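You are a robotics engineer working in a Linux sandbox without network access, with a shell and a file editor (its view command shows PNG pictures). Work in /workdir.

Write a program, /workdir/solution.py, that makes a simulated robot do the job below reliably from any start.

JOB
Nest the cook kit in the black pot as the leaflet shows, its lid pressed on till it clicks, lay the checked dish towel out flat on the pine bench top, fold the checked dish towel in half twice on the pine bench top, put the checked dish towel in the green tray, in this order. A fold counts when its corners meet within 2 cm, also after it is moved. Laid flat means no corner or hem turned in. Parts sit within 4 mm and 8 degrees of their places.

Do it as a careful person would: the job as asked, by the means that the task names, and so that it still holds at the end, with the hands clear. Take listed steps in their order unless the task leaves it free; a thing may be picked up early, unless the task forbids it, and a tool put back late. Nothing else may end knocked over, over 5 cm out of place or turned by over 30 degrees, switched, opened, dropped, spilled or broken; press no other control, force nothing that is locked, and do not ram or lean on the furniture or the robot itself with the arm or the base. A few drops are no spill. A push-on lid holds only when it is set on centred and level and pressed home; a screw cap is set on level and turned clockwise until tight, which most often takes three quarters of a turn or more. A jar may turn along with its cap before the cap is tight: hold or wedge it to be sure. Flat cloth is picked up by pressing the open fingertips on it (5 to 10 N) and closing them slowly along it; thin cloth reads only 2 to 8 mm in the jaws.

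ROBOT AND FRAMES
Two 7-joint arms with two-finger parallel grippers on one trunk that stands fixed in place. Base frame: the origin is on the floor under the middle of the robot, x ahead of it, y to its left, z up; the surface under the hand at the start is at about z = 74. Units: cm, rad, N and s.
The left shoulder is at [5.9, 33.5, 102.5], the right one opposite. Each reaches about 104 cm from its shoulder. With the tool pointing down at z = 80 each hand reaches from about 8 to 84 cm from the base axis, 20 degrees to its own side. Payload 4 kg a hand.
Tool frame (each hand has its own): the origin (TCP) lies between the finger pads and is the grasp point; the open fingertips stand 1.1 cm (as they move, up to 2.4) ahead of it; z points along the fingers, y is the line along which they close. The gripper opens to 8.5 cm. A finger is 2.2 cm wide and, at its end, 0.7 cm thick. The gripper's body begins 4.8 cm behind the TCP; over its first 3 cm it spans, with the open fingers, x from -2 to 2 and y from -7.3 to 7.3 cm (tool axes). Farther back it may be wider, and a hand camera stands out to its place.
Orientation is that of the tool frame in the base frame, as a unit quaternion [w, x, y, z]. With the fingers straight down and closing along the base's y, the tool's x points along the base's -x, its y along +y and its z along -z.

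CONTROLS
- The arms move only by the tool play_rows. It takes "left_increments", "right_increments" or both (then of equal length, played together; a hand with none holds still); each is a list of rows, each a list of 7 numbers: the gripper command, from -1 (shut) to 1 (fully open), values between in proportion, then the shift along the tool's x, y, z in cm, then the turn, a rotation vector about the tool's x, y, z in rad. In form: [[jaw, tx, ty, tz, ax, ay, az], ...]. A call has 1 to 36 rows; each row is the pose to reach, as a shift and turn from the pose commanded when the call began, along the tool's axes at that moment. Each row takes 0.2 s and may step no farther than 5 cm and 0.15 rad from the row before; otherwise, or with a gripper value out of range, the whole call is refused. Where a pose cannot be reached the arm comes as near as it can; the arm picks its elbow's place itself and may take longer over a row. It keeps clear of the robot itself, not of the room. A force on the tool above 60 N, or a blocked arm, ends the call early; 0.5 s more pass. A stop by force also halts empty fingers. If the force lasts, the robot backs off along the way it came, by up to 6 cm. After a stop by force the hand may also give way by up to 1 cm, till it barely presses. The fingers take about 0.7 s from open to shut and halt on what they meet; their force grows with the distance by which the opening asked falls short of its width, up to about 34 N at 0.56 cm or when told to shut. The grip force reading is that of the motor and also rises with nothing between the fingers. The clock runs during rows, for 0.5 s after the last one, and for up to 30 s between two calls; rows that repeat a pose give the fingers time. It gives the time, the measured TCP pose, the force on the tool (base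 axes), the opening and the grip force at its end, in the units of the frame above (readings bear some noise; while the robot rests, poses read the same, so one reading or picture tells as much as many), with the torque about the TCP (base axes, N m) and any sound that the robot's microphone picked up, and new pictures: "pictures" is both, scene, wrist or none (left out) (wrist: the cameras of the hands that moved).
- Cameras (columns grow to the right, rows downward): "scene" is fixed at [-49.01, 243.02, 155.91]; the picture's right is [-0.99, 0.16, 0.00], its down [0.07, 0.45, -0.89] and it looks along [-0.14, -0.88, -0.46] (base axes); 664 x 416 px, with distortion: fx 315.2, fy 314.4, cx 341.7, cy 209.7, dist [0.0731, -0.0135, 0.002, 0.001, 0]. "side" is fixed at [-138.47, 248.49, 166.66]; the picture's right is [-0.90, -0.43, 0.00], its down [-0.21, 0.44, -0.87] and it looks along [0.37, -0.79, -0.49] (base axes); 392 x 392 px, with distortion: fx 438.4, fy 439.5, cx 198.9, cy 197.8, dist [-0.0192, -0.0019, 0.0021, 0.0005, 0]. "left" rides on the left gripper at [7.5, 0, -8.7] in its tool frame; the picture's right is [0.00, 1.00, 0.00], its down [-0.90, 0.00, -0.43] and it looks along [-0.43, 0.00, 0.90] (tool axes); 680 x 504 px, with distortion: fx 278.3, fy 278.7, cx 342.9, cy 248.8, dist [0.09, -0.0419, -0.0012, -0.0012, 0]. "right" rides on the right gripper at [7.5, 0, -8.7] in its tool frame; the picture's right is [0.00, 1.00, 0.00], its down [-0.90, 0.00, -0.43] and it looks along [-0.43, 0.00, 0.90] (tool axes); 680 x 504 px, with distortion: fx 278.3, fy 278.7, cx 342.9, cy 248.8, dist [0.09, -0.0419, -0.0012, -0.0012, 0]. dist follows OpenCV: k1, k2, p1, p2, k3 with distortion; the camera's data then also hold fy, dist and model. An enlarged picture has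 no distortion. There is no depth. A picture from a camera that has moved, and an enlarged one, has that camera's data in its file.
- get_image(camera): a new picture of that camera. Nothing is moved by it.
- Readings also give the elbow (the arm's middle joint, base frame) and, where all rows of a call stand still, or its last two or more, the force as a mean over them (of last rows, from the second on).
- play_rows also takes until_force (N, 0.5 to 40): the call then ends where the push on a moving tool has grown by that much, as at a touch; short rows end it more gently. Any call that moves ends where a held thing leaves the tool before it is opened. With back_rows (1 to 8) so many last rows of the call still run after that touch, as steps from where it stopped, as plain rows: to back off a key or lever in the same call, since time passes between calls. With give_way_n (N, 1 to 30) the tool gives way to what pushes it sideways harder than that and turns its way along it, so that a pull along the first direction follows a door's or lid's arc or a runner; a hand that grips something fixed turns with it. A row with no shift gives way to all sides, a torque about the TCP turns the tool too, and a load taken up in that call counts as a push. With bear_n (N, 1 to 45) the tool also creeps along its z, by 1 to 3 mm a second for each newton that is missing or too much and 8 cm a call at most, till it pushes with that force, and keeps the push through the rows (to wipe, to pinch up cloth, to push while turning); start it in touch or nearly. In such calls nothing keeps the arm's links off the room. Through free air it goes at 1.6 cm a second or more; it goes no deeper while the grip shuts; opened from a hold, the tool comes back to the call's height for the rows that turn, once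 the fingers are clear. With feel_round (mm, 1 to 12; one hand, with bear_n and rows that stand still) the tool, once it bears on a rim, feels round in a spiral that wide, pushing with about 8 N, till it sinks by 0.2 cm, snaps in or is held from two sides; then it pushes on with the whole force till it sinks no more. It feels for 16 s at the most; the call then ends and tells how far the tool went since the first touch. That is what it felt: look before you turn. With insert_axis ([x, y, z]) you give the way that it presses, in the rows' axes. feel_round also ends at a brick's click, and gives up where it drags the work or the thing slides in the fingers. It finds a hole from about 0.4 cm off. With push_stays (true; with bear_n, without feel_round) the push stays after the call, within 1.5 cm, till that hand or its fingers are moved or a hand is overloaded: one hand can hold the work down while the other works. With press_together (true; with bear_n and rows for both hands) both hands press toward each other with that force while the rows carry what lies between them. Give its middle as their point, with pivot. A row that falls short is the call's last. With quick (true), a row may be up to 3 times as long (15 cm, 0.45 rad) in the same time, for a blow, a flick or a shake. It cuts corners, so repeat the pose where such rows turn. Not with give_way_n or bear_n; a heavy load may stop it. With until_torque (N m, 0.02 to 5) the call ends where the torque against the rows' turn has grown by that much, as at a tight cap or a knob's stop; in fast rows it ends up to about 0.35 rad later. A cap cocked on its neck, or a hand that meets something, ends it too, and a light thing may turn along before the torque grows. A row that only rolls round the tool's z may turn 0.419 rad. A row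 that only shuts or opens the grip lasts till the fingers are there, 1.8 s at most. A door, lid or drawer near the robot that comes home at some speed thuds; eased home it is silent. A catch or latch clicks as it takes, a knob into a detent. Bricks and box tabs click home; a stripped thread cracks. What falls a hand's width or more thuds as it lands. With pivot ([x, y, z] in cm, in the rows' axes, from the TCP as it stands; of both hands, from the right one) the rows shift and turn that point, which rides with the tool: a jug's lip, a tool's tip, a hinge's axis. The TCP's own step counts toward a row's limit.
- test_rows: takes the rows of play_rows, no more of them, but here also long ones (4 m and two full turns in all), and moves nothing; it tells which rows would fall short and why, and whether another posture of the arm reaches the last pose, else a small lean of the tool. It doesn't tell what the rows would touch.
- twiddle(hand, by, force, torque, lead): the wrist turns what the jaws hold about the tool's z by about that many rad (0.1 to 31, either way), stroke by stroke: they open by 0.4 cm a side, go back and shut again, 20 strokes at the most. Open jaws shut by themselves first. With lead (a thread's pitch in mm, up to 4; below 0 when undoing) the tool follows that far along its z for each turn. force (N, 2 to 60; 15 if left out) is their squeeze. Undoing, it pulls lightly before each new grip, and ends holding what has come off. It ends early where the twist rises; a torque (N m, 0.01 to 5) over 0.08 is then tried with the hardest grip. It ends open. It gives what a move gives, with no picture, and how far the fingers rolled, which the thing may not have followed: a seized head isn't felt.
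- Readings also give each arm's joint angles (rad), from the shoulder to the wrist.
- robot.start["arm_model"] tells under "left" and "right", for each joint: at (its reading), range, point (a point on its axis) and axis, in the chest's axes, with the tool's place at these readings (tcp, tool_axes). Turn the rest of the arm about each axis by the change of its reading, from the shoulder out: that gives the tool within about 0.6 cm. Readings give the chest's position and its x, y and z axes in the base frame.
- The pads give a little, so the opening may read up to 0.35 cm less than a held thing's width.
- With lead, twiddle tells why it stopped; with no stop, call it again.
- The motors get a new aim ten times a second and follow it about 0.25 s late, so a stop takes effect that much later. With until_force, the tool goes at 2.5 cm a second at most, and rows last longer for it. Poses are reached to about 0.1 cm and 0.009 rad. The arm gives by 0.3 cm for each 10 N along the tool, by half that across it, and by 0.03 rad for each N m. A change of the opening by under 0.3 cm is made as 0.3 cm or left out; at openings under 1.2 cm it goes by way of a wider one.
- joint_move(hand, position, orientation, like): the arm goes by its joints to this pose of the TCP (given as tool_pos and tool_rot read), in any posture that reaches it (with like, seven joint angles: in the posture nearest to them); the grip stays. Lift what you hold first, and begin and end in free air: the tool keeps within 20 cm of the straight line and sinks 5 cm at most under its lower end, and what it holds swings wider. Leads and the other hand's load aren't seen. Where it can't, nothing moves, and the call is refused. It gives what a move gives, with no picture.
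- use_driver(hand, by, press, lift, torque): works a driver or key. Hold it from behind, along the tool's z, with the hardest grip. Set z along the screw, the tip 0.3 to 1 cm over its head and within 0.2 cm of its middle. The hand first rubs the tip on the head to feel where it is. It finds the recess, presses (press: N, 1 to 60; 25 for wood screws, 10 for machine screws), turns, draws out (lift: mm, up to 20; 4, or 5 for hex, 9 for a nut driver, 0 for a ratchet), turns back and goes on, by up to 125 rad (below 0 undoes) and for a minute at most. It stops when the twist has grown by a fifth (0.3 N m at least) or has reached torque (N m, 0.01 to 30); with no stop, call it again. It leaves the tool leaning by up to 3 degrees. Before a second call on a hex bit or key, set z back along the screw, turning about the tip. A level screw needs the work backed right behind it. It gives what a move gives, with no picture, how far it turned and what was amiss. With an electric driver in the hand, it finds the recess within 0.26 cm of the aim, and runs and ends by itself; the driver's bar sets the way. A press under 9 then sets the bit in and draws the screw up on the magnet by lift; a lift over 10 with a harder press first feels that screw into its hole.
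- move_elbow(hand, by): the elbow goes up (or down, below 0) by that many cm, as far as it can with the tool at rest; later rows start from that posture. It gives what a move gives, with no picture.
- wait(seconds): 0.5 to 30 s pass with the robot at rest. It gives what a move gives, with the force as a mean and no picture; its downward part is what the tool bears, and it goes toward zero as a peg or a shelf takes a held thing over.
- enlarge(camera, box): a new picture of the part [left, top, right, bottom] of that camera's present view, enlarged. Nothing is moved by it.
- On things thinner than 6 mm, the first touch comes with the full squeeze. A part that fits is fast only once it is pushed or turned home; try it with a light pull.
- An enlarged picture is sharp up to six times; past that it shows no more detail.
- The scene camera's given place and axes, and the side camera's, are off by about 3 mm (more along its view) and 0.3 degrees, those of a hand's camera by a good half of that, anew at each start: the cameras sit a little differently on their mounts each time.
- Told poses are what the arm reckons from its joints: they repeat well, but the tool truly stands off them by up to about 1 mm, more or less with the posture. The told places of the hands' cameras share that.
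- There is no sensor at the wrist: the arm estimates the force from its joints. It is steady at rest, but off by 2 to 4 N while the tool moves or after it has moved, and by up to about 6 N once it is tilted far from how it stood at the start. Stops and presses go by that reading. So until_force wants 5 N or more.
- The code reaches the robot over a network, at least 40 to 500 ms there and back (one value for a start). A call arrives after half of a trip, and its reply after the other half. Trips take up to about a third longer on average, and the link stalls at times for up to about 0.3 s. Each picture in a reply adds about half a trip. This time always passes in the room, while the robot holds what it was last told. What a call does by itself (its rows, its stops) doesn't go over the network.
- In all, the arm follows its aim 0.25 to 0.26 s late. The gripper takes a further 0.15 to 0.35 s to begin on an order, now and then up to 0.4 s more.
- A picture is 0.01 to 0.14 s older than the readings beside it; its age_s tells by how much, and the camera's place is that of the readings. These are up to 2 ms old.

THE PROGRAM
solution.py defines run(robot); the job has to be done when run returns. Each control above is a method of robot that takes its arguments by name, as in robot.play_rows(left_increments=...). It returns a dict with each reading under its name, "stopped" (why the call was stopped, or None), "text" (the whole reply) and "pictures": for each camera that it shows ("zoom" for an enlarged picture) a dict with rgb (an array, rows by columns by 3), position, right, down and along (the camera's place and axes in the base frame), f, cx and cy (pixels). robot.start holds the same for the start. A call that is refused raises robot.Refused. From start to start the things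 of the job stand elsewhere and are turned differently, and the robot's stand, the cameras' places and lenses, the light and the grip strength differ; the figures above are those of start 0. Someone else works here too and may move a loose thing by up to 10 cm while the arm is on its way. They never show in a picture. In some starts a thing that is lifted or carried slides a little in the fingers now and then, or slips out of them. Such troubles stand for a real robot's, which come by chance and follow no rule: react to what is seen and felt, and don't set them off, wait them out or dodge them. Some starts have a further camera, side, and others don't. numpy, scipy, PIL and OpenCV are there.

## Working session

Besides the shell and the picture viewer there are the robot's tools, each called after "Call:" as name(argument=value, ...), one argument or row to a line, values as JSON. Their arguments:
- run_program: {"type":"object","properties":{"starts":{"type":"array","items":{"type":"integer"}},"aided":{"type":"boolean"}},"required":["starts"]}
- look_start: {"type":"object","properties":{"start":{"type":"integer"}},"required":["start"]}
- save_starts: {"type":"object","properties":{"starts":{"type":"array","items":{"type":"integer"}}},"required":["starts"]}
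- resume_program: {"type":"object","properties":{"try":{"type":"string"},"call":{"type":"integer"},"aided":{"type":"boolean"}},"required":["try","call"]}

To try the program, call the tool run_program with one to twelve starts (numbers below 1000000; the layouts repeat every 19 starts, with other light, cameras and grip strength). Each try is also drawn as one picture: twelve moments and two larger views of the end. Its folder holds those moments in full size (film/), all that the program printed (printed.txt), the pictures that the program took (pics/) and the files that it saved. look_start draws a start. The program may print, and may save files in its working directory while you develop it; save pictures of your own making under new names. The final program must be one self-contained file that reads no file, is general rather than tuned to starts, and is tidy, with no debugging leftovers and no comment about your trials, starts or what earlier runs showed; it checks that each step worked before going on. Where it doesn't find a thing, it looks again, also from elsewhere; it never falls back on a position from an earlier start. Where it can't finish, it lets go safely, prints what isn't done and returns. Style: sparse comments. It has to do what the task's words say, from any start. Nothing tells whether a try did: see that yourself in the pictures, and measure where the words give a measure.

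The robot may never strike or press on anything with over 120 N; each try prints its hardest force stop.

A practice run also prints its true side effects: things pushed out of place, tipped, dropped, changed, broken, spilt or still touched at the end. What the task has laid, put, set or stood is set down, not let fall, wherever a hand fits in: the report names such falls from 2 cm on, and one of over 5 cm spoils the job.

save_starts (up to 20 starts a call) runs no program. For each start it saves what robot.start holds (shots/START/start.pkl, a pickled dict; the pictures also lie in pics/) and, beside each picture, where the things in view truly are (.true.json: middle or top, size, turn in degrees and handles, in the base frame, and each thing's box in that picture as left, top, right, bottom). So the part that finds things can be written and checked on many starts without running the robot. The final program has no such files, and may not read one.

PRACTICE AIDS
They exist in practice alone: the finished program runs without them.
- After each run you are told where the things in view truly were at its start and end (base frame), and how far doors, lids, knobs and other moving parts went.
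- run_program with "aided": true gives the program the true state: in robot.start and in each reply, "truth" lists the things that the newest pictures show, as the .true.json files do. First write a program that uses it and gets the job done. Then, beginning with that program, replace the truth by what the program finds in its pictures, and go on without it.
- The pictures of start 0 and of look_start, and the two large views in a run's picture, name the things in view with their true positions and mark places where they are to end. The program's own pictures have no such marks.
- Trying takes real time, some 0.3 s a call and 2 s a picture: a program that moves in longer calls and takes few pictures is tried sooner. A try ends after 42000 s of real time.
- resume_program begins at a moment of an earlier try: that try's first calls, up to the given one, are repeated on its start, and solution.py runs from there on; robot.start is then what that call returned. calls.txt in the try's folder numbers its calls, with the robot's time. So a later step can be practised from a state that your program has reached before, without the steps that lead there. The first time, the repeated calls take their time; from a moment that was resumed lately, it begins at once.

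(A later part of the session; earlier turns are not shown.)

```bash
cd /workdir && cat src/c_kit.py
```

```text
# ---------------------------------------------------------------- the cook kit

BOARD = BENCH + 0.9

# A mark is a ring (height, outer and inner radius) whose tint must pass from `low` to `high`.
Mark = namedtuple('Mark', 'z outer inner tint low high')
# A grip: depth of the fingertips under the top, then the openings to enter, to hold and as held.
Grip = namedtuple('Grip', 'depth entry hold width')
Part = namedtuple('Part', 'name height radius rim_z rim_radius bright seat grip marks')

POT = Part('pot', 7.8, 5.0, 7.8, 5.0, False, 0.0, None,
           [Mark(7.8, 4.9, 4.2, LIGHT, -0.6, -1.0), Mark(7.8, 4.9, 4.2, BLUE, -0.02, 0.08)])
RING = Part('windscreen ring', 5.6, 4.65, 5.6, 4.57, True, 0.3, Grip(1.65, 5.4, 6.9, 6.4),
            [Mark(5.6, 4.7, 4.45, LIGHT, -1.15, -0.8), Mark(5.6, 3.8, -1, BLUE, 0.16, 0.08),
             Mark(5.6, 3.8, -1, BLUE, -0.25, -0.12), Mark(5.6, 3.8, -1, RED, 0.2, 0.1)])
DISH = Part('brass dish', 2.0, 3.85, 2.0, 3.8, False, 0.3, Grip(0.45, 4.6, 6.1, 5.7),
            [Mark(2.0, 3.3, -1, BLUE, 0.02, -0.15), Mark(2.0, 3.3, -1, RED, 0.3, 0.2)])
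STOVE = Part('can stove', 4.5, 2.9, 4.5, 2.35, False, 0.5, Grip(0.55, 5.8, 4.4, 4.75),
             [Mark(4.5, 2.0, -1, RED, 0.1, 0.0), Mark(4.5, 2.0, -1, BLUE, 0.0, 0.08),
              Mark(3.9, 2.85, 2.55, LIGHT, -0.35, -0.6), Mark(3.9, 2.85, 2.55, BLUE, 0.06, 0.16),
              Mark(3.9, 2.85, 2.55, RED, -0.12, -0.03)])
COVER = Part('flame cover', 3.6, 3.25, 2.0, 3.2, False, 3.0, Grip(1.3, 3.0, 0.0, 1.37),
             [Mark(2.0, 2.9, 1.5, RED, 0.1, 0.2), Mark(2.0, 2.9, 1.5, BLUE, 0.15, 0.05)])
MEASURE = Part('fuel measure', 1.6, 1.4, 1.6, 1.4, False, 5.2, Grip(1.0, 4.2, 2.4, 2.77),
               [Mark(1.6, 1.1, -1, LIGHT, -0.5, -0.1), Mark(1.6, 1.1, -1, RED, 0.12, 0.02),
                Mark(1.6, 1.1, -1, BLUE, -0.02, 0.08), Mark(1.6, 2.6, 2.0, BLUE, 0.2, 0.1)])
LID = Part('lid', 2.8, 5.2, 0.9, 5.2, False, 7.1, Grip(1.5, 4.0, 0.0, 2.15),
           [Mark(2.8, 0.8, -1, RED, 0.3, 0.55), Mark(0.9, 4.6, 2.5, BLUE, 0.0, 0.1)])
NESTING = (RING, DISH, STOVE, COVER, MEASURE, LID)


def likeness(view, pine, grid, part, foot):
    """For each cell, how well the picture shows this part standing there at height `foot`."""
    points = grid.points(foot + part.rim_z)
    colours, seen = view.sample(points)
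    score = np.maximum(circle_evidence(grid, colours, seen, part.rim_radius), 0)
    for mark in part.marks:
        layer = tints(view.sample(grid.points(foot + mark.z))[0], pine)[..., mark.tint]
        score *= ramp(grid.ring_mean(layer, mark.outer, mark.inner), mark.low, mark.high)
    return score


def shows(view, part, place, foot):
    """The best place for the part within 2 cm of this one, and its likeness there."""
    grid = Grid(place - 9, place + 9, 0.1)
    return grid.peak(likeness(view, pine_colour(view), grid, part, foot) * (grid.distance(place) < 2))


def find_parts(view, parts, known=()):
    """Where the picture shows these parts, by name; `known` holds (place, radius) of other things."""
    grid = Grid((20, -14), (82, 58), 0.14)
    pine = pine_colour(view)
    scores = {part.name: likeness(view, pine, grid, part, BOARD) for part in parts}
    taken, found, left = list(known), {}, list(parts)
    while left:
        for part in left:
            for place, radius in taken:
                scores[part.name][grid.distance(place) < radius + part.radius - 1.0] = 0
        part = max(left, key=lambda p: scores[p.name].max())
        place, score = grid.peak(scores[part.name])
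        if score < 0.3:
            break
        found[part.name] = place
        taken = [(place, part.radius)]
        left.remove(part)
    return found


def hand_outline(gap):
    """Points on the outside of the fingers, body and camera, in the tool's axes."""
    tip = tip_ahead(gap)
    rings = [(1.1, gap / 2 + 0.7, tip), (1.1, gap / 2 + 1.4, tip - 1.2), (1.5, gap / 2 + 3.1, tip - 4.2), (2.0, 7.3, -4.8)]
    fingers = [(x * i, y * j, z) for x, y, z in rings for i in (-1, 1) for j in (-1, -0.7, 0.7, 1)]
    camera = [(x, y, -6.0) for x in (4.0, 7.0, 10.0) for y in (-2.5, 0.0, 2.5)]
    return np.array(fingers + camera)


def clearance(pose, obstacles):
    """Least distance from the hand to upright cylinders given as (place, radius, top)."""
    points = pose.p + hand_outline(pose.gap) @ pose.matrix.T
    room = 9.0
    for place, radius, top in obstacles:
        beside = np.linalg.norm(points[:, :2] - place, axis=1) - radius
        room = min(room, np.maximum(beside, points[:, 2] - top).min())
    return room


def swung(pose, yaw):
    """The pose turned about the vertical, lean and all."""
    turn = yaw - pose.yaw
    return pose.but(yaw=yaw, lean=np.cos(turn) * np.asarray(pose.lean) + np.sin(turn) * across(pose.lean))


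class Kit:
    """Nests the cook kit with the left hand."""

    hand = 'left'
    CLEAR = 91.0
    CARRY = BOARD + POT.height + 1.3
    VIEW = 20.0
    LOOKOUTS = [((56, 24), 126, 0.0), ((52, 12), 120, -0.4), ((64, 34), 122, 0.3), ((44, 18), 120, 1.2),
                ((50, 36), 120, -1.4), ((60, 4), 124, 0.0)]

    def __init__(self, arms):
        self.arms = arms
        self.places = {}
        self.dish_offset = np.zeros(2)

    @property
    def pot(self):
        return self.places[POT.name]

    def survey(self, wanted, loose):
        """Look over the bench from one place after another until the wanted part is found."""
        for xy, height, turn in self.LOOKOUTS:
            self.arms.travel(self.hand, camera_pose(self.hand, xy, height, np.pi + turn), self.CLEAR + 5)
            found = find_parts(self.arms.look(self.hand), [POT, *loose])
            self.places.update(found)
            if wanted.name in found:
                return True
        return False

    def view_from_above(self, part, place, foot, yaw, gap=OPEN):
        camera = place - heading(yaw) * 0.3 * part.radius
        self.arms.travel(self.hand, camera_pose(self.hand, camera, foot + part.rim_z + self.VIEW, yaw, gap), self.CLEAR)
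        return self.arms.look(self.hand)

    @staticmethod
    def rim(view, part, place, foot, reach=0.5, spread=None):
        z = foot + part.rim_z
        spread = 0.12 * (part is STOVE) if spread is None else spread
        return fit_circle(view, place, z, part.rim_radius, reach, spread, part.bright and view.origin[2] > z + 16)

    def calibrate(self):
        """Find the camera's mounting error from two opposite views of the pot."""
        for _ in range(4):
            fits = []
            for turn in (-np.pi / 2, np.pi / 2):
                view = self.view_from_above(POT, self.pot, BOARD, easy_yaw(self.hand, self.pot) + turn)
                fits.append(self.rim(view, POT, self.pot, BOARD, 0.9, 0.16))
            if min(fit.support for fit in fits) > 0.5 and norm(fits[0].centre - fits[1].centre) < 1.6:
                middle = (fits[0].centre + fits[1].centre) / 2
                rise = self.VIEW * (POT.radius / np.mean([fit.radius for fit in fits]) - 1)
                self.arms.mount[self.hand] += self.arms.matrix(self.hand).T @ at(middle - fits[1].centre, rise)
                self.places[POT.name] = middle
                return
            self.survey(POT, NESTING)
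        raise Failed('the pot is not found')

    def grip_pose(self, part, place, foot, loose):
        """The grip that keeps farthest from the other parts and leaves the camera a free view."""
        obstacles = [(self.places[other.name], other.radius, BOARD + other.height) for other in (POT, *loose)
                     if other is not part and other.name in self.places and norm(self.places[other.name] - place) > 1]
        z = foot + part.height - part.grip.depth + tip_ahead(part.grip.width)

        def merit(pose):
            sight = [place - heading(pose.yaw) * step for step in (3, 5, 7)]
            hidden = any(norm(point - spot) < radius + 1 and top > foot + part.rim_z + 2
                         for point in sight for spot, radius, top in obstacles)
            strain = max(twist(self.hand, xy, pose.yaw) for xy in (place, self.pot))
            crosswise = abs(np.dot(pose.lean, across(heading(pose.yaw))))
            return min(clearance(pose, obstacles), 1.5) - 0.5 * hidden - 0.1 * strain - 9 * (strain > 2.3) - 30 * crosswise

        yaws = easy_yaw(self.hand, place) + np.arange(-22, 23) * 0.1
        return max((within_reach(self.hand, Pose(at(place, z), yaw, part.grip.entry)) for yaw in yaws), key=merit)

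    def locate(self, part, loose):
        """Place and foot height of a loose part, measured from straight above."""
        for _ in range(4):
            if part.name in self.places:
                place = self.places[part.name]
                yaw = self.grip_pose(part, place, BOARD, loose).yaw
                view = self.view_from_above(part, place, BOARD, yaw, part.grip.entry)
                place, score = shows(view, part, place, BOARD)
                foot = max((BOARD, BENCH), key=lambda z: self.rim(view, part, place, z, spread=0.0).support + 0.1 * (z == BOARD))
                fit = self.rim(view, part, place, foot)
                log('locate', part.name, fit.centre - T(part), fit.support, foot, score)
                if fit.support > 0.42 and score > 0.1:
                    self.places[part.name] = fit.centre
                    return fit.centre, foot
            self.places.pop(part.name, None)
            if not self.survey(part, loose):
                break
        return None

    def holds(self, part, drop):
        """Whether the part sits in the fingers as gripped, its foot `drop` under the TCP."""
        if part.grip.hold < part.grip.entry:
            log('  width', self.arms.width(self.hand), self.arms.squeeze(self.hand))
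            return abs(self.arms.width(self.hand) - part.grip.width) < 0.3
        tcp = self.arms.pose(self.hand).p
        fit = self.rim(self.arms.look(self.hand), part, tcp[:2], tcp[2] - drop, 0.7)
        log('  holds', fit.centre - tcp[:2], fit.support, 'true', T(part) - tcp[:2], TZ(part) - tcp[2] + drop)
        return fit.support > 0.35 and norm(fit.centre - tcp[:2]) < 0.7

    def let_go(self, part):
        inside = part.grip.hold > part.grip.entry
        self.arms.jaws([self.hand], [self.arms.width(self.hand) + (-1.0 if inside else 0.7)] * 2)
        here = self.arms.pose(self.hand)
        self.arms.move(self.hand, here.shifted(z=2), here.but(p=at(here.p, self.CLEAR)), step=2.5)

    def lower(self, pose, reserve=0.6):
        """Go down until something is touched; returns how far above the pose the hand stands."""
        self.arms.move(self.hand, pose.shifted(z=-reserve), step=0.5, until_force=5)
        return self.arms.pose(self.hand).p[2] - pose.p[2]

    def take(self, part, place, foot, loose):
        """Grip the part and lift it; returns the grip's pose, or None."""
        arms, hand = self.arms, self.hand
        grip = self.grip_pose(part, place, foot, loose)
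        hover = grip.shifted(z=part.grip.depth + 1.2)
        arms.travel(hand, grip.but(p=at(place, max(hover.p[2], 87.5))), self.CLEAR)
        arms.move(hand, hover, step=1.0, until_force=8)
        fit = self.rim(arms.look(hand), part, place, foot, 0.7)
        log('  hover', fit.centre - place, fit.support, 'true', T(part) - place, 'yaw', grip.yaw, grip.lean)
        if fit.support < 0.35 or norm(fit.centre - place) > 0.7 or self.lower(grip, 0.0) > 0.3:
            arms.move(hand, grip.but(p=at(place, self.CLEAR)))
            return None
        arms.jaws([hand], [part.grip.hold] * 2)
        for _ in range(2):
            if part.grip.hold < part.grip.entry and arms.squeeze(hand) < 12:
                log('RESULT weak grip', arms.width(hand), arms.squeeze(hand))
                arms.jaws([hand], [part.grip.entry, part.grip.hold, part.grip.hold])
        grip = grip.but(gap=part.grip.hold)
        arms.move(hand, grip.shifted(z=1.0), step=0.5)
        arms.move(hand, grip.shifted(z=self.CARRY - foot), step=2.5)
        return grip

    def set_back(self, part, grip):
        """Return a badly held part to where it was taken, and let go."""
        self.arms.travel(self.hand, grip.shifted(z=4.0), self.arms.pose(self.hand).p[2], step=2.5)
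        self.lower(grip)
        self.let_go(part)

    def tilt_in(self, over, drop):
        """Dip one side of the ring into the pot first, so that the pot's rim guides it."""
        way = -heading(over.yaw)

        def dipped(shift, height, tilt):
            foot = at(self.pot + way * shift, BOARD + POT.height + height)
            return over.but(p=foot + drop * at(-way * np.sin(tilt), np.cos(tilt)), lean=np.add(over.lean, way * tilt))

        self.arms.move(self.hand, dipped(0.35, 1.3, 0.16))
        return self.arms.move(self.hand, dipped(0.35, 0.15, 0.16), dipped(-0.2, 0.15, 0.16), dipped(-0.15, -0.1, 0.08),
                              dipped(-0.1, -0.7, 0.0), dipped(0.0, -1.5, 0.0), step=0.3, until_force=7)

    def centre_dish(self, seated):
        """Push the dish to the middle with the stove that hangs in it."""
        way = -unit(self.dish_offset)
        yaw = wrap(angle_of(way), easy_yaw(self.hand, self.pot), np.pi)
        low = swung(seated, yaw).shifted(z=0.7)
        self.arms.move(self.hand, low.shifted(z=self.CARRY - BOARD - 1.2))
        self.lower(low, 0.0)
        self.arms.move(self.hand, low.shifted(*way * 0.8), low, step=0.2)
        return swung(seated, yaw)

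    def press_lid(self, seated):
        """Press the lid home, trying a little to each side if it will not click."""
        for shift in [(0, 0), *(0.17 * heading(angle) for angle in np.arange(6) * np.pi / 3)]:
            aim = seated.shifted(*shift)
            self.arms.move(self.hand, aim.shifted(z=1.3), step=1.0)
            self.arms.sounds.clear()
            high = self.lower(aim)
            log('  lid', high, T(LID) - T(POT), TZ(LID))
            for force in (22, 34, 45) if high < 0.45 else ():
                self.arms.jaws([self.hand], [seated.gap] * 10, bear_n=force)
                if any('snap' in sound or 'click' in sound for sound in self.arms.sounds):
                    return True
            self.arms.move(self.hand, self.arms.pose(self.hand).shifted(z=1.5), step=0.5)
        return False

    def put_in(self, part, grip, drop):
        """Carry the held part to the pot and seat it; False if it has to be taken anew."""
        arms, hand = self.arms, self.hand
        over = grip.but(p=at(self.pot, self.CARRY + drop))
        if not self.holds(part, drop) or arms.move(hand, over.shifted(*4.5 * heading(over.yaw)), step=2.5):
            return False
        fit = self.rim(arms.look(hand), POT, self.pot, BOARD, 1.6)
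        log('  pot', fit.centre - self.pot, fit.support, 'true', T(POT) - self.pot)
        if fit.support < 0.36 or norm(fit.centre - self.pot) > 0.4:
            self.places.pop(POT.name)
            return False
        if arms.move(hand, over, step=1.5) or not self.holds(part, drop):
            return False
        arms.settle(hand, over)
        seated = over.shifted(z=BOARD + part.seat - self.CARRY)
        if part is LID:
            return self.press_lid(seated)
        if part is RING and self.tilt_in(over, drop):
            arms.move(hand, over)
            return False
        if part is STOVE and norm(self.dish_offset) > 0.2:
            seated = self.centre_dish(seated)
        high = self.lower(seated)
        log('  lowered', high)
        # The fingers cannot follow the dish to the pot's floor, and let it glide down the rest.
        if high > (2.9 if part is DISH else 0.7):
            arms.move(hand, over)
            return False
        if part is DISH:
            arms.move(hand, arms.pose(hand).shifted(z=0.25))
        return True

    def offset_in_pot(self, view, part):
        foot = BOARD + part.seat
        if part is LID or part in (COVER, MEASURE) and shows(view, part, self.pot, foot)[1] < 0.3:
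            return None
        fit = self.rim(view, part, self.pot, foot, min(4.9 - part.radius, 1.6))
        if part in (DISH, STOVE):
            dish = fit_circle(view, self.pot, BOARD + 1.3, 3.7, 0.8, 0.3)
            self.dish_offset = (dish.centre - self.pot) * (dish.support > 0.55)
            fit = dish if part is DISH else fit
        log('  inspect', 'pot', self.pot - T(POT), 'part', fit.centre - self.pot, fit.support, 'true', T(part) - T(POT), TZ(part) - foot, 'dish', self.dish_offset, T(DISH) - T(POT))
        return fit.centre - self.pot if fit.support > (0.55 if part is DISH else 0.45) else None

    def inspect(self, part, loose):
        """Measure the pot from above; returns the part's offset in it, or None if it is not seen there."""
        for _ in range(3):
            if POT.name in self.places:
                view = self.view_from_above(POT, self.pot, BOARD, easy_yaw(self.hand, self.pot))
                if part is LID and shows(view, LID, self.pot, BOARD + LID.seat)[1] > 0.3:
                    return np.zeros(2)
                pot = self.rim(view, POT, self.pot, BOARD, 0.8)
                if pot.support > 0.45:
                    self.places[POT.name] = pot.centre
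                    return self.offset_in_pot(view, part)
            self.survey(POT, loose)
        raise Failed('the pot is not found')

    def nest(self, part, loose):
        source = self.locate(part, loose)
        for tolerance in np.linspace(0.27, 0.38, 8):
            if source is None:
                break
            TAG[0] = part.name
            grip = self.take(part, *source, loose)
            placed = grip is not None and self.put_in(part, grip, grip.p[2] - source[1])
            if placed:
                self.let_go(part)
            elif grip is not None:
                self.set_back(part, grip)
            offset = self.inspect(part, loose) if grip is not None else None
            if offset is None or part is LID and not placed:
                source = self.locate(part, loose)
            elif part is DISH or max(norm(offset), norm(self.dish_offset) * (part is STOVE)) < tolerance:
                return
            else:
                source = self.pot + offset, BOARD + part.seat
        raise Failed(f'the {part.name} is not nested')

    def run(self):
        if not self.survey(POT, NESTING):
            raise Failed('the pot is not found')
        self.calibrate()
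        for index, part in enumerate(NESTING):
            self.nest(part, NESTING[index:])
```

```bash
cd /workdir && for f in runs/111_*/log.txt; do grep -A9 "UPSET not in the tray" $f | grep "pinched\|state towel" | cut -c1-150; done; echo; grep -h "corner grip" runs/111_*/log.txt | cut -c1-80 | awk '{print $7,$8,$9}' | sort -k2 | tr '\n' ';'; echo; grep -h -B3 -A2 "passed its limit" runs/111_*/log.txt | cut -c1-200
```

```text
[480 1158s p78]   pinched r 0.24/6
[481 1161s p78]   pinched r 0.20/29
[503 1210s p81] state towel 58,-18,0.6 52,-32,0.2 50,-24,0.1 51,-11,0.6 0.23 top 7.6 sides 9.6 15.6 8.6 13.0
[348 655s p64]   pinched r 0.28/11
[349 656s p64]   pinched r 0.25/32
[371 698s p67] state towel 43,-27,0.1 46,-33,0.1 50,-38,0.1 43,-27,0.4 0.16 top 7.2 sides 0.5 6.7 6.0 13.0
[362 707s p65]   pinched r 0.24/4
[363 708s p65]   pinched r 0.20/25
[377 736s p67] state towel 45,-12,0.1 43,4,0.1 53,-8,1.1 46,-22,0.2 0.24 top 6.8 sides 10.7 16.5 15.3 16.3
[385 760s p68]   pinched l 0.64/10
[386 762s p68]   pinched l 0.48/25
[595 1238s p95]   pinched r 0.24/25
[609 1266s p97] state towel 51,-13,0.1 46,-19,0.1 47,-8,0.1 44,3,0.2 0.25 top 8.5 sides 17.1 7.9 10.5 11.6
[617 1286s p98]   pinched l 0.44/25
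[631 1316s p100]   pinched r 0.40/25
[602 1396s p90]   pinched r 0.29/3
[603 1398s p90]   pinched r 0.19/17
[625 1440s p93] state towel 64,-20,0.8 55,-29,0.1 57,-19,0.1 54,-8,0.5 0.21 top 6.3 sides 15.1 12.2 9.7 11.4
[558 1208s p93]   pinched r 0.32/23
[580 1250s p96] state towel 47,-8,0.1 47,-27,0.1 48,-34,2.3 46,-4,0.1 0.21 top 6.4 sides 3.6 19.6 7.1 30.0
[588 1275s p97]   pinched l 0.56/5
[495 1056s p83]   pinched r 0.65/13
[496 1058s p83]   pinched r 0.47/34
[518 1103s p86] state towel 47,-31,0.4 48,-31,0.1 45,-28,0.1 51,-33,0.1 0.17 top 5.0 sides 4.5 0.7 3.8 7.7

1.13 0.24 24.30;0.53 0.24 28.60;1.08 0.25 23.80;1.09 0.25 31.50;1.09 0.25 37.90;0.88 0.27 22.10;1.33 0.28 13.20;1.32 0.28 17.30;1.02 0.28 18.00;1.10 0.28 24.50;0.84 0.29 11.80;0.93 0.29 11.80;1.35 0.29 22.70;0.90 0.32 8.90;0.43 0.35 37.70;0.73 0.35 38.30;0.98 0.40 29.20;1.13 0.40 31.60;1.42 0.40 31.70;0.88 0.40 34.40;0.84 0.44 13.50;1.18 0.44 24.60;0.90 0.44 25.00;0.61 0.45 14.70;1.11 0.45 23.60;0.83 0.48 17.80;1.12 0.77 16.30;
[343 675s p61] RESULT stowed max 3.5 [[-0.5, 0.2, -0.2], [0.6, 0.8, -0.2], [1.5, -0.6, -0.5], [-1.7, -0.4, 1.0]] at [55.6, -62.2, 1.0] top 3.3
[343 675s p61] RESULT in tray 12.80 [18.6, 21.8] 331.24
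[343 675s p61]   loose [4.0, 5.0] 18
[344 679s p61]    !! stopped in row 9 (right hand): the force on the tool passed its limit at 67 N (the readings are from after the stop); the commanded pose is now the measured one
[345 679s p62]   loose [4.0, 4.0] 11
[345 679s p62] RESULT fan [1.05, 3.3] [-0.22, 0.25]
--
[576 1213s p91] RESULT stowed max 3.1 [[1.3, 0.3, -0.3], [-1.6, 0.1, 0.7], [0.1, -0.1, -0.0], [0.3, -0.5, -0.3]] at [55.6, -62.6, 0.8] top 4.5
[576 1213s p91] RESULT in tray 13.00 [15.95, 21.92] 266.12
[576 1213s p91]   loose [4.0, 5.0] 17
[577 1216s p91]    !! stopped in row 9 (right hand): the force on the tool passed its limit at 68 N (the readings are from after the stop); the commanded pose is now the measured one
[578 1216s p92]   loose [3.0, 3.0] 7
[578 1216s p92] RESULT fan [0.5, 2.8] [0.14, -0.09]
```

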